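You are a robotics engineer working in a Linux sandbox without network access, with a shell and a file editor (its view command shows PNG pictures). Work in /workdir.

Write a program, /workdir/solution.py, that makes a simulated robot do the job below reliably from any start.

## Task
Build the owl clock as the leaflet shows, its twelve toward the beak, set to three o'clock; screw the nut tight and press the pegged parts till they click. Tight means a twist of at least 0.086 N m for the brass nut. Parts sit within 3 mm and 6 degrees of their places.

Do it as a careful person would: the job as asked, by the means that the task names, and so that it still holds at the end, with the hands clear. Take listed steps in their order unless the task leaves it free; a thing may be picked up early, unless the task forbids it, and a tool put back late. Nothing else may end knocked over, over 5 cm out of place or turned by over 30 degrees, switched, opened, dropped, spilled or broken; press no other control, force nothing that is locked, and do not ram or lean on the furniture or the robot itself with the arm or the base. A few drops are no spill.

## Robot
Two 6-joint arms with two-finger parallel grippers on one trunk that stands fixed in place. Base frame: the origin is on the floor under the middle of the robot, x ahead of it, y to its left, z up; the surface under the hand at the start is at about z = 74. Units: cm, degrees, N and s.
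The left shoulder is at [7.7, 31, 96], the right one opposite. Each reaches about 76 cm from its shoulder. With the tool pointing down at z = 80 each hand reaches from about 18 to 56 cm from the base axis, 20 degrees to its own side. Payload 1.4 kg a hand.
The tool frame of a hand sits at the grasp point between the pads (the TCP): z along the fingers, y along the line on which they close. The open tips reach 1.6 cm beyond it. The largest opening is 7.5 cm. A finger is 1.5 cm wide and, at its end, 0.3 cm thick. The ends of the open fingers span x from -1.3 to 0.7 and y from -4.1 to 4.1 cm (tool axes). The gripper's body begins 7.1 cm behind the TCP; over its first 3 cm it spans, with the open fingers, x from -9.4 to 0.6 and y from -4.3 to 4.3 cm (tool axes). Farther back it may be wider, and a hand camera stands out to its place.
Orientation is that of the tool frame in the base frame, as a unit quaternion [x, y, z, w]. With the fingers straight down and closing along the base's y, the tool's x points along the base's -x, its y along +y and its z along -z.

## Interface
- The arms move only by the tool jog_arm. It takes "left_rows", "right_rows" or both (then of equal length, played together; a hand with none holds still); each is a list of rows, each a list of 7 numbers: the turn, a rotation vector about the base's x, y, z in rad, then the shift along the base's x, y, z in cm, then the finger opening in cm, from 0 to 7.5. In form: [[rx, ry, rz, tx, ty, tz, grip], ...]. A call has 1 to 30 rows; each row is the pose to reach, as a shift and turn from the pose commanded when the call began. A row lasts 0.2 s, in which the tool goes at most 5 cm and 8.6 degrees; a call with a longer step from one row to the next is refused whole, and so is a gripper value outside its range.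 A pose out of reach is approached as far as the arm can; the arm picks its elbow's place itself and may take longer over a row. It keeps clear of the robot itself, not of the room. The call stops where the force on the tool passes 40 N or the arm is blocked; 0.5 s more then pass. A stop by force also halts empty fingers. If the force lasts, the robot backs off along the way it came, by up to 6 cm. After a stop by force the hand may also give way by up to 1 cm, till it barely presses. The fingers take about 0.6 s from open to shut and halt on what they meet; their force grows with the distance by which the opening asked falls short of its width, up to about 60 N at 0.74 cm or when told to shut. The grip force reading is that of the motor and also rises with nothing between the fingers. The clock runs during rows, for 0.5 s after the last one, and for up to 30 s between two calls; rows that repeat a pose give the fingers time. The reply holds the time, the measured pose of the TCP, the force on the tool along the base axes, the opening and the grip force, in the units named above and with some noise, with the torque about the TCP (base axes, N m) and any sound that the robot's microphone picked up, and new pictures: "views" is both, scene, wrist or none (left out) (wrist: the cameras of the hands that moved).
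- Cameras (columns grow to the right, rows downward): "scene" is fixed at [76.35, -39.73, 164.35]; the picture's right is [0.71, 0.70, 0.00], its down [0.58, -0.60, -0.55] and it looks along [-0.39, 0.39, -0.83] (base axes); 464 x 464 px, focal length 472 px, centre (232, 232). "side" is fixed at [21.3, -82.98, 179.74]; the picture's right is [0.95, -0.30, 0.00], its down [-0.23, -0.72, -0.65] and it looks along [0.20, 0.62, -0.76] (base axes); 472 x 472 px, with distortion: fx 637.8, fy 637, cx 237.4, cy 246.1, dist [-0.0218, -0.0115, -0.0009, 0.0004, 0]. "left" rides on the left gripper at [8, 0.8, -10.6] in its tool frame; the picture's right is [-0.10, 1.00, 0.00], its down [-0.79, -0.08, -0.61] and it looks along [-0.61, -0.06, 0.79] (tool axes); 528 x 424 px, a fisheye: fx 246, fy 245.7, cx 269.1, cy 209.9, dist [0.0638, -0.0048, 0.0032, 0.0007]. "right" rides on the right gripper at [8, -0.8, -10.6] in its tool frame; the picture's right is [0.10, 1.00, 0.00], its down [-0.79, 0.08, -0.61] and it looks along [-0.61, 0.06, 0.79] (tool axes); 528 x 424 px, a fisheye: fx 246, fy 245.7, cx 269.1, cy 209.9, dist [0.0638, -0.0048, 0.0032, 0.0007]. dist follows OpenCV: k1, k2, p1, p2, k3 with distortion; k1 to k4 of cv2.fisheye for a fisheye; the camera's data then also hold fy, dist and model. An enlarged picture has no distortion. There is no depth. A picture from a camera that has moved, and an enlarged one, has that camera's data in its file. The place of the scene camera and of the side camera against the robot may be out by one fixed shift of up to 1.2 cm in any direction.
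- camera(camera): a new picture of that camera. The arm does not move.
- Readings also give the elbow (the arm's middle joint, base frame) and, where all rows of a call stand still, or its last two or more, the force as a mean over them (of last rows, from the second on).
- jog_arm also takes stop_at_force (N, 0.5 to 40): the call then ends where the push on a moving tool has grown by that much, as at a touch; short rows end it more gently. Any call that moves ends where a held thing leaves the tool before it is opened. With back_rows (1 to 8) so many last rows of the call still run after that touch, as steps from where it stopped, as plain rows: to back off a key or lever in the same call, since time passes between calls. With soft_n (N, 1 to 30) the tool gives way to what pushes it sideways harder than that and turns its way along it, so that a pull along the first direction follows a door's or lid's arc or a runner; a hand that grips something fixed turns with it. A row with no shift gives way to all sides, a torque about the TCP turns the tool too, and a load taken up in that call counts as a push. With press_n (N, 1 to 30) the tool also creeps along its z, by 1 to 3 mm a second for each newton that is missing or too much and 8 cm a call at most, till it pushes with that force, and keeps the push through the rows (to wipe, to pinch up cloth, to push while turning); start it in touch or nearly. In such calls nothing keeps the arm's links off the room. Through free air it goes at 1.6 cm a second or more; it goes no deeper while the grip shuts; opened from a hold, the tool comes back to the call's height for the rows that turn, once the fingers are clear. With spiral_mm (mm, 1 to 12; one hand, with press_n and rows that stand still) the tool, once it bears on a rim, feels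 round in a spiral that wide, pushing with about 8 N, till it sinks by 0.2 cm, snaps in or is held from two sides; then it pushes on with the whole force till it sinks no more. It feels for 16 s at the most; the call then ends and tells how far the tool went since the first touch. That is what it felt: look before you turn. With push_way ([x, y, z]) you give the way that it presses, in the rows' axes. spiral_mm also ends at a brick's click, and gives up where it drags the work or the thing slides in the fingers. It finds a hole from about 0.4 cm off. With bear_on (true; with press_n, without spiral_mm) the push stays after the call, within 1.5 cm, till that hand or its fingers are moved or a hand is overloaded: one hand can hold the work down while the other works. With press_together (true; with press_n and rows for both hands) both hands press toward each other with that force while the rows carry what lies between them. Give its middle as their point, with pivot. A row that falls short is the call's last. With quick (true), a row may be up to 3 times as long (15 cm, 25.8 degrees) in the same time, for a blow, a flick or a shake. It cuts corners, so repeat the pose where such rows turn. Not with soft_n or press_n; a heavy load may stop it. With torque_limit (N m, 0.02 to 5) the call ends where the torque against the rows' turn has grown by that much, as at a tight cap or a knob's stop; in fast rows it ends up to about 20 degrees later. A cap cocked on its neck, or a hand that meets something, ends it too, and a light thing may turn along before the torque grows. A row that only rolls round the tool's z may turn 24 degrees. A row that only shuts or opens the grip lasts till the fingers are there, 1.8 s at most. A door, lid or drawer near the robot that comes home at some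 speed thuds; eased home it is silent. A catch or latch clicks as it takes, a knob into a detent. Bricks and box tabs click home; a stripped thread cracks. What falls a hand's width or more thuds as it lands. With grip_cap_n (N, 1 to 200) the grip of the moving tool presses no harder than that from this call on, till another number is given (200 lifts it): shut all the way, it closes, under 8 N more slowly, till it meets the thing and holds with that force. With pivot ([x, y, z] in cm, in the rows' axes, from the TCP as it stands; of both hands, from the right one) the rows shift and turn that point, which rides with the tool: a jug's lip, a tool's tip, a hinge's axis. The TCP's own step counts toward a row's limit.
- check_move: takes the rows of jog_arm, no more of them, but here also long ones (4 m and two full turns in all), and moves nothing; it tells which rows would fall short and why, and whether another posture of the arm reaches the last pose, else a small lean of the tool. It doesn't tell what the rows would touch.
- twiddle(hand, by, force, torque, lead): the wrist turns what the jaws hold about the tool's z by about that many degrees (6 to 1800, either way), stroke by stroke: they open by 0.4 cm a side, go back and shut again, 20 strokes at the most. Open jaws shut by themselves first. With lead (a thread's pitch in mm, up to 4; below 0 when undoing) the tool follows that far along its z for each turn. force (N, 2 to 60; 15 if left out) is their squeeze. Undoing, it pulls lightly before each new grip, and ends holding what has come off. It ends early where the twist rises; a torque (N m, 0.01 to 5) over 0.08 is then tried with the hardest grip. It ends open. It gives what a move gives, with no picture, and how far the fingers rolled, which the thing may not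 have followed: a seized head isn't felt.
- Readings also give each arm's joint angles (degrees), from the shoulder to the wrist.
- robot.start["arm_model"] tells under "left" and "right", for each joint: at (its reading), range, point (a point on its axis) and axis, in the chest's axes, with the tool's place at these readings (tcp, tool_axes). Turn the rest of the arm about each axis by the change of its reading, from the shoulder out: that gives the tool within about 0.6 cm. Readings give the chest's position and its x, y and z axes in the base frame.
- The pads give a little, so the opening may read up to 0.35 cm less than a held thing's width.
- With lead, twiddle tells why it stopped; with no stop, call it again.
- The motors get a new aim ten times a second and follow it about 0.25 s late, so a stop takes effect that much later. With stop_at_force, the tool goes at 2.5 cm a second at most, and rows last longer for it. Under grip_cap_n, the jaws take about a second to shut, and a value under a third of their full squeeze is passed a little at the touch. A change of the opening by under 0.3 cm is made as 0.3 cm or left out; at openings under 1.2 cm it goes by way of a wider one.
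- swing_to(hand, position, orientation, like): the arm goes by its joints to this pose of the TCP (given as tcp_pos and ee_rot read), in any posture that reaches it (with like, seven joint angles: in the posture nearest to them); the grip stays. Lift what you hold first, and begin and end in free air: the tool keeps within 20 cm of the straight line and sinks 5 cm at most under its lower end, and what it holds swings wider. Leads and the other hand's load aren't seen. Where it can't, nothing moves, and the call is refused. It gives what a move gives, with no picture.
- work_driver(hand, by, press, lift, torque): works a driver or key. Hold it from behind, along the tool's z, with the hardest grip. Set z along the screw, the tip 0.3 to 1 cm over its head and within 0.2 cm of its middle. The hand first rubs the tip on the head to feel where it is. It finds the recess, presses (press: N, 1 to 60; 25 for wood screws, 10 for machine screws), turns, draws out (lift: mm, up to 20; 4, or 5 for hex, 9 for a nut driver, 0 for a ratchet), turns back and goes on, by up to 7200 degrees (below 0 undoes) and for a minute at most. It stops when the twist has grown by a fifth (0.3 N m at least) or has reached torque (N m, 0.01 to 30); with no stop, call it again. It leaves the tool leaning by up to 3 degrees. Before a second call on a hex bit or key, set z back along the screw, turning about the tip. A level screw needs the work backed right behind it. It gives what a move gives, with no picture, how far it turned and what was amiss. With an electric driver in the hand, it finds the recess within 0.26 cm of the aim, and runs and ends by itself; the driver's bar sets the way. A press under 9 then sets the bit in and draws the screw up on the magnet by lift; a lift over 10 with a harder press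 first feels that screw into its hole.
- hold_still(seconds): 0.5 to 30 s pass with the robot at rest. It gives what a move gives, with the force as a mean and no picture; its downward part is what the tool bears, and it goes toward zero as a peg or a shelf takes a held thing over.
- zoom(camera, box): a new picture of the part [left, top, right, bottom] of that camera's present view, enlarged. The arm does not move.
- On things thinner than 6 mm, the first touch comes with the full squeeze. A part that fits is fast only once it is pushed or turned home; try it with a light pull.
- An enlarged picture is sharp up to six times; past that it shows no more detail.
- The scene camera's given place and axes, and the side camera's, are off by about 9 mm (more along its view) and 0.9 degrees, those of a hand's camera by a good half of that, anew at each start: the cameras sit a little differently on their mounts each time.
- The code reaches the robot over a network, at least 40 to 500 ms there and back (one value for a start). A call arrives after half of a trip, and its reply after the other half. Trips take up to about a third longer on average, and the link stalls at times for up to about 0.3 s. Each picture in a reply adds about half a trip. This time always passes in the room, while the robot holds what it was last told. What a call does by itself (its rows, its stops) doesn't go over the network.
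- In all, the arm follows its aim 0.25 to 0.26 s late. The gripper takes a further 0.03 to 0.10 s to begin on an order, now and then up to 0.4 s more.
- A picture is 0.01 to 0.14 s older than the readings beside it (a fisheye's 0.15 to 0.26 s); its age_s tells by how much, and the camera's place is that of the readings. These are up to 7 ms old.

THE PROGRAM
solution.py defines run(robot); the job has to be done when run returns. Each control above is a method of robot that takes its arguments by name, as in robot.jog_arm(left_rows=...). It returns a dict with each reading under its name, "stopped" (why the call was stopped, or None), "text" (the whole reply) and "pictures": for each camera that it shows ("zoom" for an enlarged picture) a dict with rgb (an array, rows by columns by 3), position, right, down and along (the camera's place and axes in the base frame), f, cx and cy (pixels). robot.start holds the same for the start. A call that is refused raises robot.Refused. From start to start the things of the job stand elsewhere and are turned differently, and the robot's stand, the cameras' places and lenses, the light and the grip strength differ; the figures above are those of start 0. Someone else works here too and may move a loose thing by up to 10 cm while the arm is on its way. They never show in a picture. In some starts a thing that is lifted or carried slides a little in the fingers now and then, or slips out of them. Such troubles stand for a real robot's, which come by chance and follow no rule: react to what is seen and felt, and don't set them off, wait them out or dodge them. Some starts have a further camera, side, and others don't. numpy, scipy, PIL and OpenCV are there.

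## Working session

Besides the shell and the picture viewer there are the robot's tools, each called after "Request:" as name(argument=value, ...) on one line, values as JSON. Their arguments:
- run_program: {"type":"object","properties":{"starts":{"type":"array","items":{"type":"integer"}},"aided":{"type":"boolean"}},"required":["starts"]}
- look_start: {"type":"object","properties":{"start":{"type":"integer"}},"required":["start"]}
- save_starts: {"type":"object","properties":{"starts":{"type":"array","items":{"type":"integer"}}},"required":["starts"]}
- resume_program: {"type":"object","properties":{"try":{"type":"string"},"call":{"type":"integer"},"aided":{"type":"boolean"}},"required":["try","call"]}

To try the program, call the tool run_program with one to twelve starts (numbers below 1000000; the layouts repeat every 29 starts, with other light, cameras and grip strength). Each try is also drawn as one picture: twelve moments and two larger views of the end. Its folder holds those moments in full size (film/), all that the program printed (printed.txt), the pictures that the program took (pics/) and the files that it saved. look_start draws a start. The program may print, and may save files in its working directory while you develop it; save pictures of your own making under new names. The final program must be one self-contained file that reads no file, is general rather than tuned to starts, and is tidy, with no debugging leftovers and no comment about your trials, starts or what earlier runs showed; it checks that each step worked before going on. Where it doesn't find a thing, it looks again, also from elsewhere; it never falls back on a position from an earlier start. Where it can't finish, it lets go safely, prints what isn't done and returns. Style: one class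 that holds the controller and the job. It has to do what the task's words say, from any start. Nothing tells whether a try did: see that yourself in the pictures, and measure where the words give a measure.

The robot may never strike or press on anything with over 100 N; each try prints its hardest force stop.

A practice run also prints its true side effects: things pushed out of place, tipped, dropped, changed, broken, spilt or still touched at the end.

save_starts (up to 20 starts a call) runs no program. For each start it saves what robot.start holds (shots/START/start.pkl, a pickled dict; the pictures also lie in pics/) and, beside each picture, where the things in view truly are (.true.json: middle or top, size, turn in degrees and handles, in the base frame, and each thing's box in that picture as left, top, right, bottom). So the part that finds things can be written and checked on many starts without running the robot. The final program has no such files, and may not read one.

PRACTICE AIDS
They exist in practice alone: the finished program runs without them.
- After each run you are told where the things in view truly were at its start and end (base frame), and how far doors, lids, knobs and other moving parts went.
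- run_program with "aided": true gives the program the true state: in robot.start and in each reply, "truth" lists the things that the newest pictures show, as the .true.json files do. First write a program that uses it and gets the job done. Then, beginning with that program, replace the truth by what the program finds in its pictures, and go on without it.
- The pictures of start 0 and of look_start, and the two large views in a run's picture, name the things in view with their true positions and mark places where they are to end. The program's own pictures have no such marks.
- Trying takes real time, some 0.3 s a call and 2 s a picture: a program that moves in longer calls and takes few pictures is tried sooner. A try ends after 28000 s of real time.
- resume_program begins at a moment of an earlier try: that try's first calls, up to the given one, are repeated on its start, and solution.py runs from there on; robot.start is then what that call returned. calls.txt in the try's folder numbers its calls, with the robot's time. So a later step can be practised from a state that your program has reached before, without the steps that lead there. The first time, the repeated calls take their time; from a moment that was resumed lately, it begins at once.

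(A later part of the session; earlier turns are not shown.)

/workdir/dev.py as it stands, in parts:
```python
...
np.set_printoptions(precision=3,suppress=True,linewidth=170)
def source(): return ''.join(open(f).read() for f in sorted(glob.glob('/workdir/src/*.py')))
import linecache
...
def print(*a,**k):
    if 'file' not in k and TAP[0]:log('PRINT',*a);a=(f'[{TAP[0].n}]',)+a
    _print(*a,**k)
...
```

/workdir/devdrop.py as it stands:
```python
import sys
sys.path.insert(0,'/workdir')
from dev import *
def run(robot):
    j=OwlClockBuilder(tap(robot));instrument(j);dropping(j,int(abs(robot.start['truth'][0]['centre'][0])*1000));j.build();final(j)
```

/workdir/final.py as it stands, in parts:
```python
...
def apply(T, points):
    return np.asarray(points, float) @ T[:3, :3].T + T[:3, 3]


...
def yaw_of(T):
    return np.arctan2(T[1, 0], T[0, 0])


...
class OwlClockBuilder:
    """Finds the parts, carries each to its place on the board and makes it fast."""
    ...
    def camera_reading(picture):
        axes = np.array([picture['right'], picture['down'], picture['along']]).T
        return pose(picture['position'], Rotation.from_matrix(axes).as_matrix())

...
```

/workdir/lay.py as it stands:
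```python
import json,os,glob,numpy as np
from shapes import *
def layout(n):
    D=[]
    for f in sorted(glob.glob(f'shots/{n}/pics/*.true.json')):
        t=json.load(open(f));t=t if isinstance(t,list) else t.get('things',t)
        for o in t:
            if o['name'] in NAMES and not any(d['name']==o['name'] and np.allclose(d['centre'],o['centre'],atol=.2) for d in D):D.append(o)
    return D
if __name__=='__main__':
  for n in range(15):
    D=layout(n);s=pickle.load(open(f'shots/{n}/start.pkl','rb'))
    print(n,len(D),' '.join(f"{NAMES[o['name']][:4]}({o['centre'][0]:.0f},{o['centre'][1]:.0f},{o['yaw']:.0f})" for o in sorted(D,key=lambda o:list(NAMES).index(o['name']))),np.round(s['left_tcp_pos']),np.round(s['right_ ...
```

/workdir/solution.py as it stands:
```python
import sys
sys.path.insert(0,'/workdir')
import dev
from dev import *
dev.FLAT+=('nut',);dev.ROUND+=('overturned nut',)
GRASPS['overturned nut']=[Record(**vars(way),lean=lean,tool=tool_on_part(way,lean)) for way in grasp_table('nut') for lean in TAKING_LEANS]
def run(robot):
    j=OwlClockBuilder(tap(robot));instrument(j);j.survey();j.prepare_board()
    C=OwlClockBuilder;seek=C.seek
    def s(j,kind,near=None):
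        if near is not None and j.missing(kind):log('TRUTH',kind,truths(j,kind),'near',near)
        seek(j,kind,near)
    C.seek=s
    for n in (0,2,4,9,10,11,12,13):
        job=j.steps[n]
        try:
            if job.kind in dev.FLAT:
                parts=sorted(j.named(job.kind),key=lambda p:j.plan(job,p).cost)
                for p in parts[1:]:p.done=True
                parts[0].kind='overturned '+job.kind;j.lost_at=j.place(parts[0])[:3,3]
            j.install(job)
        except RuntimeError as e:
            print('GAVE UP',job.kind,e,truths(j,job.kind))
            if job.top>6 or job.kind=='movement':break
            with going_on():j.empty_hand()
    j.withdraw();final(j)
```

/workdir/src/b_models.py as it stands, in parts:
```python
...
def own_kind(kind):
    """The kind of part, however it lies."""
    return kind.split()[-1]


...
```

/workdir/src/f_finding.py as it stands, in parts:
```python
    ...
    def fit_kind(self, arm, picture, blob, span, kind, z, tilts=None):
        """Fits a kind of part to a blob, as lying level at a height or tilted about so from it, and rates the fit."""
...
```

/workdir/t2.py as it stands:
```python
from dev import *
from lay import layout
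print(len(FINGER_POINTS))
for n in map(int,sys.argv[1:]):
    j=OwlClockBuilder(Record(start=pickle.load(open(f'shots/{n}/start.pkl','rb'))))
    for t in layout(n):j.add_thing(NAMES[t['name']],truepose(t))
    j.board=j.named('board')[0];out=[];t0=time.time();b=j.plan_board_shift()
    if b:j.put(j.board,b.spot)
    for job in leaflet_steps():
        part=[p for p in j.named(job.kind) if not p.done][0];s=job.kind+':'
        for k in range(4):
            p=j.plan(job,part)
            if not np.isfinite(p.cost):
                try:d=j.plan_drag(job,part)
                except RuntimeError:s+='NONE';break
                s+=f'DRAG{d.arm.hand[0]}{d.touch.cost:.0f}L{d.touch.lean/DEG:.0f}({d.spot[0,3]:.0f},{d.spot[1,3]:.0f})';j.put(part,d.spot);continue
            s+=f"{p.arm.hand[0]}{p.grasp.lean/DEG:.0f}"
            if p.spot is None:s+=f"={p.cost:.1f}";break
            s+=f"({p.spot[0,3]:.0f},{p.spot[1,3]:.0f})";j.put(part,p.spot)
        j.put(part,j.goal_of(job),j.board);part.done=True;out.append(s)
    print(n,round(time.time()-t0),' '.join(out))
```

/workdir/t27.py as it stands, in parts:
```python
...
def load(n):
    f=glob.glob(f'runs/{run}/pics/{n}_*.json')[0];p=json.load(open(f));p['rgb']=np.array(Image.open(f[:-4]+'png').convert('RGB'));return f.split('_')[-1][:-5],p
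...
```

```bash
cd /workdir && cat > t23.py <<'EOF'
from dev import *
import sys
# refit stored pictures with every hypothesis, from the guess of the stored fit
for f in sys.argv[1:]:
    pic,kind,args,k=pickle.load(open(f,'rb'));pic['rgb']=cv2.imdecode(pic['rgb'],1);pic['smooth']=cv2.GaussianBlur(pic['rgb'].astype('f4'),(0,0),.7)
    cam=OwlClockBuilder.camera_reading(pic);P=cam@args[0];eye=cam[:3,3];mid=apply(P,MODELS[kind][0].middle)
    class J(OwlClockBuilder):
        def __init__(s):pass
        def camera(s,arm):return cam
        def hand_screens(s,arm):return []
    j=J();blob=Record(middle=eye+(mid-eye)*(eye[2]-74.5)/(eye[2]-mid[2]))
    own=own_kind(kind);out=[];note=lambda *a:None
    import dev;dev.note=note
    for kd,z,t in [(own,74,None),(own,74.5,(0,0)),('nut',74.5,(0,0))]+[(x,74,None) for x in FALLEN if own_kind(x)==own]:
        r=j.fit_kind(None,pic,blob,2.4,kd,z,t);out.append((round(float(r.merit),2),round(float(r.score),2),kd,t,round(yaw_of(r.place)/DEG)))
    print(f[5:],sorted(out,key=lambda x:-x[0])[:3])
EOF
python t23.py runs/039_start62/fits/{0612,0618,0621,0651,0654,0685,0693,0819,0827}_beak.pk2 $(grep -E "blob.*True beak" runs/039_start67/log.txt | awk -F'[][]' '$2>900{printf "runs/039_start67/fits/%04d_beak.pk2\n",$2}' | head -6); grep -E "TRUTH beak" runs/039_start6[27]/log.txt | cut -c1-100 | awk '!s[$4 $5 $7]++' | head
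```

```text
039_start62/fits/0612_beak.pk2 [(0.87, 0.94, 'standing beak', None, -113), (0.83, 0.83, 'toppled beak', None, 61), (0.43, 0.31, 'beak', None, 151)]
039_start62/fits/0618_beak.pk2 [(1.0, 0.99, 'toppled beak', None, 65), (0.95, 1.0, 'standing beak', None, -113), (0.43, 0.31, 'beak', None, 155)]
039_start62/fits/0621_beak.pk2 [(0.85, 0.9, 'standing beak', None, 69), (0.79, 0.81, 'toppled beak', None, 71), (0.39, 0.26, 'beak', None, 46)]
039_start62/fits/0651_beak.pk2 [(0.93, 1.0, 'standing beak', None, -114), (0.9, 0.92, 'toppled beak', None, 67), (0.41, 0.29, 'beak', None, 156)]
039_start62/fits/0654_beak.pk2 [(0.87, 0.96, 'toppled beak', None, -111), (0.86, 0.91, 'standing beak', None, -111), (0.57, 0.57, 'nut', (0, 0), -11)]
039_start62/fits/0685_beak.pk2 [(0.92, 0.99, 'standing beak', None, 70), (0.69, 0.69, 'toppled beak', None, 65), (0.4, 0.26, 'beak', None, 153)]
039_start62/fits/0693_beak.pk2 [(0.91, 0.9, 'toppled beak', None, 66), (0.9, 0.98, 'standing beak', None, 70), (0.44, 0.3, 'beak', None, 155)]
039_start62/fits/0819_beak.pk2 [(1.29, 0.99, 'standing beak', None, -145), (0.89, 0.66, 'toppled beak', None, -145), (0.41, 0.29, 'beak', None, 84)]
039_start62/fits/0827_beak.pk2 [(0.92, 1.0, 'standing beak', None, -145), (0.68, 0.67, 'toppled beak', None, -145), (0.45, 0.31, 'beak', None, -37)]
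039_start67/fits/0905_beak.pk2 [(0.87, 0.88, 'standing beak', None, -70), (0.72, 0.72, 'toppled beak', None, -70), (0.46, 0.32, 'beak', None, -79)]
039_start67/fits/0916_beak.pk2 [(0.87, 0.87, 'standing beak', None, -70), (0.8, 0.78, 'toppled beak', None, -69), (0.39, 0.25, 'beak', None, 148)]
039_start67/fits/0924_beak.pk2 [(0.87, 0.87, 'standing beak', None, 110), (0.81, 0.8, 'toppled beak', None, -68), (0.39, 0.25, 'beak', None, 148)]
039_start67/fits/0927_beak.pk2 [(1.33, 0.96, 'standing beak', None, 110), (0.9, 0.65, 'toppled beak', None, 111), (0.45, 0.34, 'beak', None, -75)]
039_start67/fits/0971_beak.pk2 [(0.86, 0.87, 'standing beak', None, -78), (0.7, 0.7, 'toppled beak', None, -78), (0.47, 0.35, 'beak', None, -85)]
039_start67/fits/1009_beak.pk2 [(0.89, 0.88, 'standing beak', None, -78), (0.81, 0.8, 'toppled beak', None, -76), (0.46, 0.32, 'beak', None, -88)]
runs/039_start62/log.txt:[495] TRUTH beak [([36.6, -29.4, 74.7], -146.0, 90)] near [ 36.29 -29.58  7
runs/039_start62/log.txt:[609] TRUTH beak [([42.5, 17.3, 75.4], -18.0, 90)] near [43.02 21.3  74.  ]
runs/039_start62/log.txt:[682] TRUTH beak [([39.3, 17.5, 75.4], -15.0, 90)] near [42.88 17.95 74.41]
runs/039_start62/log.txt:[752] TRUTH beak [([39.2, 17.5, 75.4], -15.0, 90)] near [39.11 18.25 73.81]
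runs/039_start62/log.txt:[775] TRUTH beak [([37.0, 18.9, 75.4], -45.0, 90)] near [36.25 17.18 74.7 ]
runs/039_start62/log.txt:[790] TRUTH beak [([39.6, 18.9, 75.4], -44.0, 90)] near [36.26 18.54 74.39]
runs/039_start62/log.txt:[816] TRUTH beak [([39.1, 19.5, 75.4], -51.0, 90)] near [31.16 19.02 74.61]
runs/039_start62/log.txt:[844] TRUTH beak [([39.8, 19.5, 75.4], -53.0, 90)] near [39.36 17.99 74.71]
runs/039_start67/log.txt:[784] TRUTH beak [([42.7, -30.4, 74.6], -129.0, 180)] near [ 42.26 -33.99  
runs/039_start67/log.txt:[902] TRUTH beak [([37.6, -9.2, 75.4], -160.0, 90)] near [ 41.12 -11.37  74
```

```bash
cd /workdir && grep -oE "^[0-9]+ |[a-z]+:[^ ]*(DRAG[^ ]*|=([5-9]|[1-9][0-9])\.[0-9])" tmp/t2_new.txt | tr '\n' ' ' | sed 's/ \([0-9]\+ \)\+ / /g'; echo; mkdir -p tmp/old && cp -r tmp/src038 tmp/old/src 2>/dev/null; sed "s#/workdir/src#/workdir/tmp/src038#" dev.py > tmp/old/dev.py; cp t2.py lay.py tmp/old/; PYTHONPATH=tmp/old python tmp/old/t2.py 0 1 2 3 4 5 6 7 8 9 10 11 12 13 14 > tmp/t2_old.txt;  diff <(cut -d' ' -f1,3- tmp/t2_old.txt | tr ' ' '\n') <(cut -d' ' -f1,3- tmp/t2_new.txt | tr ' ' '\n') | grep '^[<>]' | tr '\n' ' '
```

```text
0  eye:r45(44,-12)l32=7.3 pupil:r0(46,-14)l32=7.3 3  wing:DRAGr0L51(56,-23)r0(54,-22)r45=16.6 6  wing:DRAGr0L45(56,-24)r0(38,-14)l16=2.6 8  wing:DRAGr0L51(56,-20)r16(36,-10)l8=0.1 beak:r24(46,-6)l24=5.1 eye:r45(46,-8)l24=6.8 pupil:r45(48,-6)l24=7.2 eye:l45(54,20)l24=5.4 pupil:r32=7.3 wing:r0(40,-16)l32=10.5 14  
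> 160 > [0] > cost > 1.26 > 0 > wing:r16=2.9 > wing:r0(36,-8)l8=0.1 > foot:r24(54,-20)r8=0.1 > foot:r8=0.1 > beak:r0(36,-10)l8=0.1 > eye:l16=1.3 > eye:r0(34,-12)l8=0.1 > pupil:r39(42,-4)l8=0.1 > pupil:l39(54,26)l8=0.1 > movement:l8=0.1 > face:l8=0.1 > nut:l0=0.3 > hour:l39(54,28)l8=0.3 > minute:l0=0.8 > cap:l8=1.6 > [0] > cost > 27.09 > 1 > wing:r0(38,-12)l16=1.4 > wing:r0(36,-10)l8=0.1 > foot:r16=1.2 > foot:r24(44,-2)l8=0.1 > beak:r0(36,-10)l0=3.1 > eye:r45(44,-12)l32=7.3 > eye:l24=3.9 > pupil:r0(46,-14)l32=7.3 > pupil:l24=3.7 > movement:l8=0.1 > face:l8=0.1 > nut:l0=0.3 > hour:l0=1.4 > minute:l45(54,36)l8=0.1 > cap:l8=0.1 > [0] > cost > 1.69 > 2 > wing:r8=0.1 > wing:r0(34,-10)l8=0.1 > foot:r8=1.0 > foot:r16=1.2 > beak:r0(32,-14)l0=0.3 > eye:r0(44,-6)l16=1.2 > eye:r0(32,-12)l8=0.1 > pupil:l0=0.7 > pupil:l16=2.0 > movement:l8=0.1 > face:l8=0.1 > nut:l24(52,52)l0=0.3 > hour:l0=2.3 > minute:l8=0.3 > cap:l32(54,32)l8=0.1 > [0] > cost > 1.82 > 3 > wing:r16=2.9 > wing:r24(34,-10)l8=0.1 > foot:r8=1.1 > foot:r0(34,-12)l8=0.1 > beak:l8=2.1 > eye:l0=0.4 > eye:r0(36,-10)l8=0.1 > pupil:l0=0.4 > pupil:r0(34,-12)l8=0.1 > movement:l8=0.1 > face:l8=0.1 > nut:l0=0.3 > hour:l0=0.3 > minute:l8=0.1 > cap:l8=1.6 > [0] > cost > 154.86 > [0] > shift > 38.06 > [ > -3.93 >  > -1.05 >  >  > 0. >  >  >  >  > 0. >  >  >  >  > 0. >  >  > -24. >  > ] > 32.0 > 4 > wing:DRAGr0L51(56,-23)r0(54,-22)r45=16.6 > wing:r8(40,-6)l8=0.1 > foot:r16=1.6 > foot:r8=0.1 > beak:r0(38,-10)l0=0.9 > eye:r16(44,-8)l24=3.6 > eye:r0(38,-8)l8=0.1 > pupil:r32(46,-8)l24=3.6 > pupil:r0(38,-8)l8=0.1 > movement:l8=3.6 > face:l0(54,42)l8=0.1 > nut:l16=1.9 > hour:l16=2.9 > minute:l0=3.5 > cap:l0=3.1 > [0] > cost > 1.26 > 5 > wing:l32(48,4)l8=0.1 > wing:r45(48,4)l8=0.1 > foot:r0(38,-8)l8=0.1 > foot:r0(36,-10)l8=0.1 > beak:l0=0.3 >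 eye:l8=0.1 > eye:r24(46,0)l8=0.1 > pupil:l8=0.1 > pupil:r0(42,-4)l8=0.1 > movement:l39(50,54)l8=0.1 > face:l8=0.1 > nut:l0=0.9 > hour:l8=0.6 > minute:l8=3.1 > cap:l0=2.8 > [0] > cost > 6.76 > 6 > wing:r8=0.1 > wing:DRAGr0L45(56,-24)r0(38,-14)l16=2.6 > foot:r32(52,-12)r8=0.1 > foot:r8=0.1 > beak:l8=1.9 > eye:r0(38,-12)l16=2.5 > eye:r0(38,-8)l8=0.2 > pupil:r0(40,-10)l16=2.8 > pupil:r45(40,-8)l0=0.3 > movement:l0(42,34)l8=0.1 > face:l8=0.1 > nut:l0=0.3 > hour:l24(50,54)l8=1.6 > minute:l8=0.1 > cap:l8=1.6 > [0] > cost > 6.64 > 7 > wing:l8(44,2)l8=0.1 > wing:r0(36,-10)l8=0.1 > foot:r24(46,2)l8=0.1 > foot:l8=0.1 > beak:l16=1.5 > eye:r0(42,-8)l16=2.0 > eye:r39(48,2)l0=0.5 > pupil:r24(50,2)l16=2.2 > pupil:r0(40,-8)l0=0.7 > movement:l8=0.1 > face:l8=0.1 > nut:l51(52,48)l0=0.3 > hour:l8=2.7 > minute:l39(54,38)l8=0.1 > cap:l39(54,32)l8=0.1 > [0] > cost > 12.46 > 8 > wing:r45(36,0)l8=0.1 > wing:r32(34,-4)l8=0.1 > foot:l8=0.1 > foot:r0(36,-6)l8=0.1 > beak:l16=1.2 > eye:r0(36,-14)l24=3.6 > eye:l16=1.5 > pupil:r0(42,-12)l24=3.6 > pupil:r0(38,-12)l16=1.7 > movement:l8=0.1 > face:l32(54,50)l8=0.1 > nut:l0=0.4 > hour:l39(54,42)l8=1.6 > minute:l8=3.1 > cap:l8=0.1 > [0] > cost > 1.37 > 9 > wing:r45(50,-8)r8=0.1 > wing:DRAGr0L51(56,-20)r16(36,-10)l8=0.1 > foot:r8=0.1 > foot:r8=0.1 > beak:r16=2.7 > eye:l16=2.5 > eye:r0(32,-12)l8=0.1 > pupil:r16=3.4 > pupil:r0(36,-10)l8=0.1 > movement:l8=0.1 > face:l8=0.1 > nut:l0=0.4 > hour:l24(54,26)l8=1.6 > minute:l0=1.5 > cap:l8=0.1 > [0] > cost > 27.71 > 10 > wing:r45(44,-6)l16=1.2 > wing:r0(40,-6)l8=0.1 > foot:r16=1.2 > foot:r24(40,-6)l8=0.1 > beak:r24(46,-6)l24=5.1 > eye:r45(46,-8)l24=6.8 > eye:r0(42,-12)l24=4.0 > pupil:r45(48,-6)l24=7.2 > pupil:r0(40,-14)l24=4.1 > movement:l8=0.1 > face:l0=1.4 > nut:l0=0.3 > hour:l0=0.3 > minute:l8=2.2 > cap:l16=3.3 >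 [0] > cost > 20.94 > 11 > wing:r8=0.2 > wing:r32(38,20)l8=0.1 > foot:r8=0.1 > foot:r8=0.1 > beak:r0(38,-12)l16=3.2 > eye:l45(54,20)l24=5.4 > eye:r45(42,-12)l24=3.6 > pupil:r32=7.3 > pupil:r39(44,-10)l24=3.6 > movement:l8=0.1 > face:l8=0.1 > nut:l0=0.3 > hour:l8=0.6 > minute:l0=1.2 > cap:l51(54,24)l8=1.6 > [0] > cost > 14.9 > 12 > wing:r0(40,-16)l32=10.5 > wing:r51(54,-34)r8=0.1 > foot:r8=0.6 > foot:r8=0.1 > beak:r0(36,-10)l8=0.1 > eye:r45(34,-8)l8=0.1 > eye:r39(34,-8)l8=0.1 > pupil:r0(36,-10)l8=0.1 > pupil:l16=1.3 > movement:l8=0.6 > face:l0=1.3 > nut:l8=0.3 > hour:l0=3.3 > minute:l0=0.8 > cap:l0=2.0 > [0] > cost > 1.26 > 13 > wing:r24=3.8 > wing:r0(36,-10)l8=0.1 > foot:r8=1.0 > foot:l0=1.2 > beak:l8=0.1 > eye:r16(44,-2)l8=0.1 > eye:r0(34,-12)l8=0.1 > pupil:r0(36,-10)l8=0.1 > pupil:l32(50,6)l8=0.1 > movement:l0=3.5 > face:l32(54,48)l8=0.1 > nut:l0=0.3 > hour:l0=0.3 > minute:l8=3.1 > cap:l8=1.6 > [0] > cost > 1.68 > 14 > wing:r0(36,-34)r8=0.1 > wing:r39(46,-4)l0=0.7 > foot:r0=1.3 > foot:r8=0.3 > beak:r0(30,-14)l8=0.4 > eye:l16=1.8 > eye:r0(30,-14)l8=0.1 > pupil:r16=3.3 > pupil:r16(40,-6)l8=0.1 > movement:l0(32,36)l8=0.1 > face:l8=0.1 > nut:l0=0.3 > hour:l8=0.6 > minute:l16=1.2 > cap:l8=1.6 Traceback (most recent call last):
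  File "/workdir/tmp/old/t2.py", line 1, in <module>
    from dev import *
  File "/workdir/tmp/old/dev.py", line 9, in <module>
    exec(compile(_s,'owl','exec'),globals())
    ~~~~^^^^^^^^^^^^^^^^^^^^^^^^^^^^^^^^^^^^
  File "owl", line 12, in <module>
    import cv2
ModuleNotFoundError: No module named 'cv2'
```

```bash
cd /workdir && cp devdrop.py solution.py
```

```text
(no output)
```

Request:
run_program(starts=[60,62,43,67], aided=true)

```text
start 60: the program ran to its end; ended at 4360 s after 1727 calls; force stops 1, the hardest at 40 N; side effects: none; picture: runs/040_start60/film.png
truly, at the start (base frame, cm): owl board middle [44.6, 10.7, 75.4], turned -90.0 degrees; clock face middle [46.5, 35.2, 74.7], turned -169.0 degrees; eye disc middle [53.2, -16.5, 74.4], turned 174.0 degrees; eye disc middle [46.2, -40.2, 74.4], turned -65.0 degrees; clock movement middle [33.9, 38.2, 76.6], turned 6.0 degrees; brass nut middle [54.5, 57.1, 74.4], turned 178.0 degrees; hour hand middle [24.6, 33.9, 74.4], turned 145.0 degrees; minute hand middle [34.4, 50.6, 74.4], turned 57.0 degrees; centre cap middle [64.2, 32.6, 74.5], turned -149.0 degrees; owl wing middle [31.7, -9.6, 74.4], turned 10.0 degrees; owl pupil middle [39.1, -10.3, 74.7], turned 116.0 degrees; owl foot middle [25.6, -7.4, 74.5], turned -96.0 degrees; owl wing middle [45.0, -19.6, 74.4], turned 26.0 degrees; owl pupil middle [29.7, -18.5, 74.7], turned 135.0 degrees; owl foot middle [46.5, -30.8, 74.5], turned -92.0 degrees; owl beak middle [36.1, -23.9, 74.6], turned 16.0 degrees
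truly, at the end (base frame, cm): owl board middle [44.7, 11.0, 75.4], turned -90.0 degrees; clock face middle [40.8, 11.1, 77.5], turned -91.0 degrees; eye disc middle [52.2, 7.3, 75.7], turned -144.0 degrees; eye disc middle [52.3, 14.5, 75.7], turned -100.0 degrees; clock movement middle [41.5, 11.0, 77.8], turned -91.0 degrees; brass nut middle [40.8, 11.0, 77.6], turned 119.0 degrees; hour hand middle [26.7, 13.3, 74.4], turned 86.0 degrees; minute hand middle [34.4, 50.6, 74.4], turned 57.0 degrees; centre cap middle [64.2, 32.6, 74.5], turned -149.0 degrees; owl wing middle [40.6, 2.2, 75.7], turned -91.0 degrees; owl pupil middle [52.3, 14.5, 76.8], turned -114.0 degrees; owl foot middle [32.3, 14.5, 75.7], turned -90.0 degrees; owl wing middle [40.7, 19.8, 75.7], turned -90.0 degrees; owl pupil middle [52.3, 7.3, 76.8], turned 119.0 degrees; owl foot middle [32.3, 7.7, 75.7], turned -91.0 degrees; owl beak middle [48.6, 11.0, 75.8], turned -91.0 degrees
[92] Setback: the wing has left the fingers.
[160] Setback: the wing has left the fingers.
[225] Setback: the foot has left the fingers.
[303] Setback: the foot does not click, and may be upside down.
[369] Setback: the foot has left the fingers.
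[438] Setback: the beak has left the fingers.
[517] Setback: the eye has left the fingers.
[583] Setback: the eye has left the fingers.
[653] Setback: the pupil has left the fingers.
[706] Setback: the pupil is hard to get at.
[710] Setback: the pupil is hard to get at.
[714] Setback: the pupil is hard to get at.
[754] Setback: the pupil has left the fingers.
[828] Setback: the movement has left the fingers.
[886] Setback: the face has left the fingers.
[991] Setback: the nut has left the fingers.
[1162] Setback: the hour has left the fingers.
[1181] Setback: the fingers have missed the hour.
[1200] Setback: the hour is hard to get at.
[1212] Setback: the hour has gone from under the hand.
[1224] Setback: the hour has gone from under the hand.
[1260] Setback: the hour is not where it was.
[1278] Setback: the hour is not where it was.
[1302] Setback: the hour lies a little elsewhere.
[1308] Setback: the hour is not where it was.
[1320] Setback: the hour has gone from under the hand.
[1344] Setback: the hour has gone from under the hand.
[1356] Setback: the hour has gone from under the hand.
[1368] Setback: the hour has gone from under the hand.
[1382] Setback: the hour has gone from under the hand.
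[1386] Setback: the hour is hard to get at.
[1442] Setback: the hour has gone from under the hand.
[1474] Setback: the hour is not where it was.
[1511] Setback: the hand does not settle where it should.
[1528] Setback: the hour has not kept up with the fingertips.
[1565] Setback: the hand does not settle where it should.
[1567] Setback: the hour lies a little elsewhere.
[1671] Setback: the hour does not find its peg.
[1694] Setback: the hour has slid in the fingers.
[1717] Setback: the hour has slid in the fingers.
[1718] GAVE UP hour the hour cannot be put in its place [([40.8, 9.3, 82.2], -90.0, 174)]
[1718] Giving up: the hour cannot be put in its place. Not done: hour, minute, cap.
[1727] END {'wing': [[1.2, -1.0], [1.2, 0.0]], 'foot': [[1.2, 0.0], [1.2, -1.0]], 'beak': [[1.2, -1.0]], 'eye': [[1.2, -54.0], [1.2, -10.0]], 'pupil': [[2.1, -24.0], [2.1, -151.0]], 'movement': [[1.2, -1.0]], 'face': [[2.8, -1.0]], 'nut': [[3.2, -151.0]], 'hour': [], 'minute': [], 'cap': []}

start 62: the program ran to its end; ended at 3029 s after 1596 calls; force stops 1, the hardest at 46 N; side effects: none; picture: runs/040_start62/film.png
truly, at the start (base frame, cm): owl board middle [57.4, 9.4, 75.4], turned 1.0 degrees; clock face middle [57.7, 41.2, 74.7], turned -102.0 degrees; eye disc middle [58.2, -37.5, 74.4], turned 53.0 degrees; eye disc middle [41.3, -15.4, 74.4], turned 40.0 degrees; clock movement middle [39.5, 60.3, 76.6], turned -166.0 degrees; brass nut middle [45.3, 37.1, 74.4], turned -137.0 degrees; hour hand middle [39.2, 40.3, 74.4], turned 57.0 degrees; minute hand middle [54.6, 27.4, 74.4], turned -81.0 degrees; centre cap middle [42.2, 23.6, 74.5], turned -87.0 degrees; owl wing middle [67.9, -27.7, 74.4], turned 27.0 degrees; owl pupil middle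 [61.4, -13.6, 74.7], turned 146.0 degrees; owl foot middle [39.2, -30.9, 74.5], turned 99.0 degrees; owl wing middle [52.5, -12.5, 74.4], turned 107.0 degrees; owl pupil middle [41.7, -25.6, 74.7], turned 70.0 degrees; owl foot middle [55.6, -29.7, 74.5], turned 67.0 degrees; owl beak middle [33.2, -29.8, 74.6], turned -30.0 degrees
truly, at the end (base frame, cm): owl board middle [53.3, 8.7, 75.4], turned -23.0 degrees; clock face middle [51.8, 5.0, 77.5], turned -21.0 degrees; eye disc middle [59.5, 14.2, 75.7], turned 76.0 degrees; eye disc middle [52.8, 17.0, 75.7], turned 171.0 degrees; clock movement middle [52.0, 5.7, 77.8], turned -22.0 degrees; brass nut middle [51.7, 5.0, 77.6], turned -89.0 degrees; hour hand middle [53.0, 4.5, 78.5], turned -23.0 degrees; minute hand middle [52.6, 6.9, 79.4], turned -25.0 degrees; centre cap middle [56.3, 5.7, 77.9], turned -77.0 degrees; owl wing middle [43.6, 8.3, 75.7], turned -23.0 degrees; owl pupil middle [52.9, 17.0, 76.8], turned 5.0 degrees; owl foot middle [45.3, -1.5, 75.7], turned -23.0 degrees; owl wing middle [59.8, 1.5, 75.7], turned -23.0 degrees; owl pupil middle [59.5, 14.2, 76.8], turned 132.0 degrees; owl foot middle [51.6, -4.1, 75.7], turned -23.0 degrees; owl beak middle [54.7, 12.2, 75.8], turned -23.0 degrees
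[126] Setback: the wing has left the fingers.
[189] Setback: the wing does not click, and may be upside down.
[195] Setback: the overturned wing is not where it was.
[261] Setback: the wing does not click, and may be upside down.
[362] Setback: the wing has left the fingers.
[424] Setback: the foot has left the fingers.
[491] Setback: the foot does not click, and may be upside down.
[576] Setback: the foot has left the fingers.
[646] Setback: the foot does not click, and may be upside down.
[731] Setback: the beak has left the fingers.
[752] Setback: the hand was stopped on its way.
[828] Setback: the eye has left the fingers.
[845] Setback: the eye has slid in the fingers.
[905] Setback: the eye is hard to get at.
[919] Setback: the eye has left the fingers.
[1024] Setback: the pupil has left the fingers.
[1067] Setback: the movement has left the fingers.
[1157] Setback: the face has left the fingers.
[1167] Setback: the face lies a little elsewhere.
[1202] Setback: the nut has left the fingers.
[1385] Setback: the nut did not show from the hand.
[1417] Setback: the hour has left the fingers.
[1476] Setback: the minute has left the fingers.
[1516] Setback: the cap has left the fingers.
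[1524] Setback: the toppled cap is hard to get at.
[1540] Setback: the toppled cap has gone from under the hand.
[1594] GAVE UP cap no cap is to be seen [([56.3, 5.7, 77.9], -77.0, 87)]
[1594] Giving up: no cap is to be seen. Not done: cap.
[1596] END {'wing': [[1.2, 0.0], [1.2, 0.0]], 'foot': [[1.2, 0.0], [1.2, 0.0]], 'beak': [[1.2, 0.0]], 'eye': [[1.2, 99.0], [1.2, -166.0]], 'pupil': [[2.1, 28.0], [2.1, 155.0]], 'movement': [[1.2, 1.0]], 'face': [[2.8, 2.0]], 'nut': [[3.2, -66.0]], 'hour': [[4.1, -90.0]], 'minute': [[5.0, -2.0]], 'cap': [[3.2, -54.0]]}

start 43: the program ran to its end; ended at 4225 s after 1869 calls; force stops 1, the hardest at 40 N; side effects: none; picture: runs/040_start43/film.png
truly, at the start (base frame, cm): owl board middle [39.0, 10.0, 75.4], turned -90.0 degrees; clock face middle [44.2, 30.7, 74.7], turned 2.0 degrees; eye disc middle [40.9, -11.0, 74.4], turned 149.0 degrees; eye disc middle [38.0, -20.3, 74.4], turned 133.0 degrees; clock movement middle [30.7, 35.9, 76.6], turned 113.0 degrees; brass nut middle [42.6, 47.3, 74.4], turned -133.0 degrees; hour hand middle [34.8, 47.4, 74.4], turned 73.0 degrees; minute hand middle [57.4, 43.0, 74.4], turned -28.0 degrees; centre cap middle [33.8, 28.2, 74.5], turned -65.0 degrees; owl wing middle [35.1, -36.9, 74.4], turned 26.0 degrees; owl pupil middle [48.8, -15.5, 74.7], turned -116.0 degrees; owl foot middle [24.8, -11.1, 74.5], turned 108.0 degrees; owl wing middle [58.1, -12.7, 74.4], turned -177.0 degrees; owl pupil middle [58.8, -23.9, 74.7], turned 15.0 degrees; owl foot middle [33.4, -8.0, 74.5], turned 173.0 degrees; owl beak middle [30.5, -27.4, 74.6], turned 123.0 degrees
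truly, at the end (base frame, cm): owl board middle [38.7, 9.6, 75.4], turned -88.0 degrees; clock face middle [34.8, 9.4, 77.5], turned -89.0 degrees; eye disc middle [46.1, 13.4, 75.7], turned 21.0 degrees; eye disc middle [46.4, 6.3, 75.7], turned 77.0 degrees; clock movement middle [35.4, 9.4, 77.8], turned -88.0 degrees; brass nut middle [34.7, 9.4, 77.6], turned 120.0 degrees; hour hand middle [34.8, 8.1, 78.5], turned -87.0 degrees; minute hand middle [36.8, 9.4, 79.4], turned -89.0 degrees; centre cap middle [34.7, 9.4, 80.4], turned 111.0 degrees; owl wing middle [34.9, 0.6, 75.7], turned -88.0 degrees; owl pupil middle [46.4, 6.2, 76.8], turned -10.0 degrees; owl foot middle [26.4, 5.7, 75.7], turned -88.0 degrees; owl wing middle [34.3, 18.2, 75.7], turned -88.0 degrees; owl pupil middle [46.1, 13.4, 76.8], turned -152.0 degrees; owl foot middle [21.5, 8.0, 74.4], turned 22.0 degrees; owl beak middle [42.5, 9.7, 75.8], turned -89.0 degrees
ack: the foot is hard to get at.
[404] Setback: the foot is hard to get at.
[412] Setback: the foot is hard to get at.
[416] Setback: the foot is hard to get at.
[420] Setback: the foot is hard to get at.
[424] Setback: the foot is hard to get at.
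[428] Setback: the foot is hard to get at.
[436] Setback: the foot is hard to get at.
[440] Setback: the foot is hard to get at.
[444] Setback: the foot is hard to get at.
[448] Setback: the foot is hard to get at.
[452] Setback: the foot is hard to get at.
[460] Setback: the foot is hard to get at.
[464] Setback: the foot is hard to get at.
[468] Setback: the foot is hard to get at.
[472] Setback: the foot is hard to get at.
[476] Setback: the foot is hard to get at.
[481] GAVE UP foot the foot cannot be put in its place [([26.5, 6.6, 75.7], -90.0, 0), ([21.5, 8.0, 74.4], 22.0, 180)]
[492] Setback: the beak has left the fingers.
[566] Setback: the beak does not click, and may be upside down.
[645] Setback: the eye has left the fingers.
[688] Setback: the fingers have missed the eye.
[690] Setback: the eye is not where it was.
[727] Setback: the hand does not settle where it should.
[760] Setback: the hand does not settle where it should.
[793] Setback: the hand does not settle where it should.
[838] Setback: the eye is hard to get at.
[854] Setback: the eye has left the fingers.
[901] Setback: the pupil has left the fingers.
[1015] Setback: the pupil does not find its peg.
[1130] Setback: the pupil has left the fingers.
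[1197] Setback: the movement has left the fingers.
[1245] Setback: the face has left the fingers.
[1281] Setback: the face has not gone onto its peg.
[1335] Setback: the nut has left the fingers.
[1494] Setback: the hour has left the fingers.
[1543] Setback: the hour is not where it was.
[1574] Setback: the hour has slid in the fingers.
[1580] Setback: the hand was stopped on its way.
[1596] Setback: the hour has slid in the fingers.
[1647] Setback: the hour is not where it was.
[1658] Setback: the hour is not where it was.
[1743] Setback: the minute has left the fingers.
[1796] Setback: the cap has left the fingers.
[1825] Setback: the cap is hard to get at.
[1867] The owl clock is built.
[1869] END {'wing': [[1.2, 0.0], [1.2, 0.0]], 'foot': [[1.2, 0.0]], 'beak': [[1.2, -1.0]], 'eye': [[1.2, 109.0], [1.2, 165.0]], 'pupil': [[2.1, 78.0], [2.1, -64.0]], 'movement': [[1.2, 0.0]], 'face': [[2.8, -1.0]], 'nut': [[3.2, -152.0]], 'hour': [[4.1, -89.0]], 'minute': [[5.0, -1.0]], 'cap': [[5.8, -161.0]]}

start 67: the program ran to its end; ended at 3188 s after 1422 calls; force stops 0; side effects: none; picture: runs/040_start67/film.png
truly, at the start (base frame, cm): owl board middle [41.2, 6.9, 75.4], turned -87.0 degrees; clock face middle [47.4, 54.6, 74.7], turned 62.0 degrees; eye disc middle [33.0, -17.2, 74.4], turned -131.0 degrees; eye disc middle [43.9, -43.6, 74.4], turned -15.0 degrees; clock movement middle [42.6, 27.9, 76.6], turned -115.0 degrees; brass nut middle [29.5, 48.4, 74.4], turned 16.0 degrees; hour hand middle [63.2, 27.3, 74.4], turned 38.0 degrees; minute hand middle [30.7, 25.9, 74.4], turned -82.0 degrees; centre cap middle [36.9, 36.0, 74.5], turned -11.0 degrees; owl wing middle [62.3, 0.1, 74.4], turned 145.0 degrees; owl pupil middle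 [37.6, -32.7, 74.7], turned 159.0 degrees; owl foot middle [47.4, -21.9, 74.5], turned 101.0 degrees; owl wing middle [69.5, -23.6, 74.4], turned 156.0 degrees; owl pupil middle [49.1, -33.2, 74.7], turned -125.0 degrees; owl foot middle [33.7, -44.5, 74.5], turned 50.0 degrees; owl beak middle [42.6, -31.4, 74.6], turned -59.0 degrees
truly, at the end (base frame, cm): owl board middle [41.9, 7.7, 75.4], turned -85.0 degrees; clock face middle [47.4, 54.6, 74.7], turned 62.0 degrees; eye disc middle [49.7, 4.7, 75.7], turned 156.0 degrees; eye disc middle [49.1, 12.0, 75.7], turned -114.0 degrees; clock movement middle [38.6, 7.5, 78.1], turned -85.0 degrees; brass nut middle [29.5, 48.4, 74.4], turned 16.0 degrees; hour hand middle [63.2, 27.3, 74.4], turned 38.0 degrees; minute hand middle [30.7, 25.9, 74.4], turned -82.0 degrees; centre cap middle [36.9, 36.0, 74.5], turned -11.0 degrees; owl wing middle [38.6, -1.4, 75.7], turned -85.0 degrees; owl pupil middle [49.7, 4.8, 76.8], turned -32.0 degrees; owl foot middle [29.8, 3.3, 75.7], turned -85.0 degrees; owl wing middle [37.1, 16.1, 75.7], turned -85.0 degrees; owl pupil middle [49.1, 12.0, 76.8], turned 74.0 degrees; owl foot middle [29.2, 10.0, 75.7], turned -85.0 degrees; owl beak middle [45.7, 8.0, 75.8], turned -85.0 degrees
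[113] Setback: the wing has left the fingers.
[134] Setback: the wing has left the fingers.
[150] Setback: the fingers have missed the wing.
[153] Setback: the wing is not where it was.
[184] Setback: the wing has not kept up with the fingertips.
[256] Setback: the wing does not click, and may be upside down.
[396] Setback: the wing has left the fingers.
[462] Setback: the foot has left the fingers.
[515] Setback: the foot has left the fingers.
[574] Setback: the beak has left the fingers.
[647] Setback: the beak does not click, and may be upside down.
[663] Setback: the fingers have missed the overturned beak.
[774] Setback: the beak does not click, and may be upside down.
[790] Setback: the fingers have missed the overturned beak.
[859] Setback: the eye has left the fingers.
[928] Setback: the eye has left the fingers.
[970] Setback: the pupil has left the fingers.
[1004] Setback: the pupil is hard to get at.
[1163] Setback: the pupil has left the fingers.
[1255] Setback: the movement has left the fingers.
[1419] GAVE UP movement the movement does not go home [([38.6, 7.5, 78.1], -85.0, 5)]
[1419] Giving up: the movement does not go home. Not done: movement, face, nut, hour, minute, cap.
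[1422] END {'wing': [[1.2, 0.0], [1.2, 0.0]], 'foot': [[1.2, 0.0], [1.2, 0.0]], 'beak': [[1.2, 0.0]], 'eye': [[1.2, -119.0], [1.2, -29.0]], 'pupil': [[2.1, 53.0], [2.1, 159.0]], 'movement': [[1.2, 0.0]], 'face': [], 'nut': [], 'hour': [], 'minute': [], 'cap': []}
```

```bash
cd /workdir; ls runs | tail -12; wc -l src/*.py
```

```text
038_start43
038_start60
038_start62
038_start67
039_start43
039_start60
039_start62
039_start67
040_start43
040_start60
040_start62
040_start67
   137 src/a_geometry.py
   173 src/b_models.py
   334 src/c_pictures.py
   127 src/c_task.py
   412 src/d_controller.py
   370 src/e_planning.py
   189 src/f_finding.py
   463 src/g_handling.py
   143 src/h_job.py
  2348 total
```

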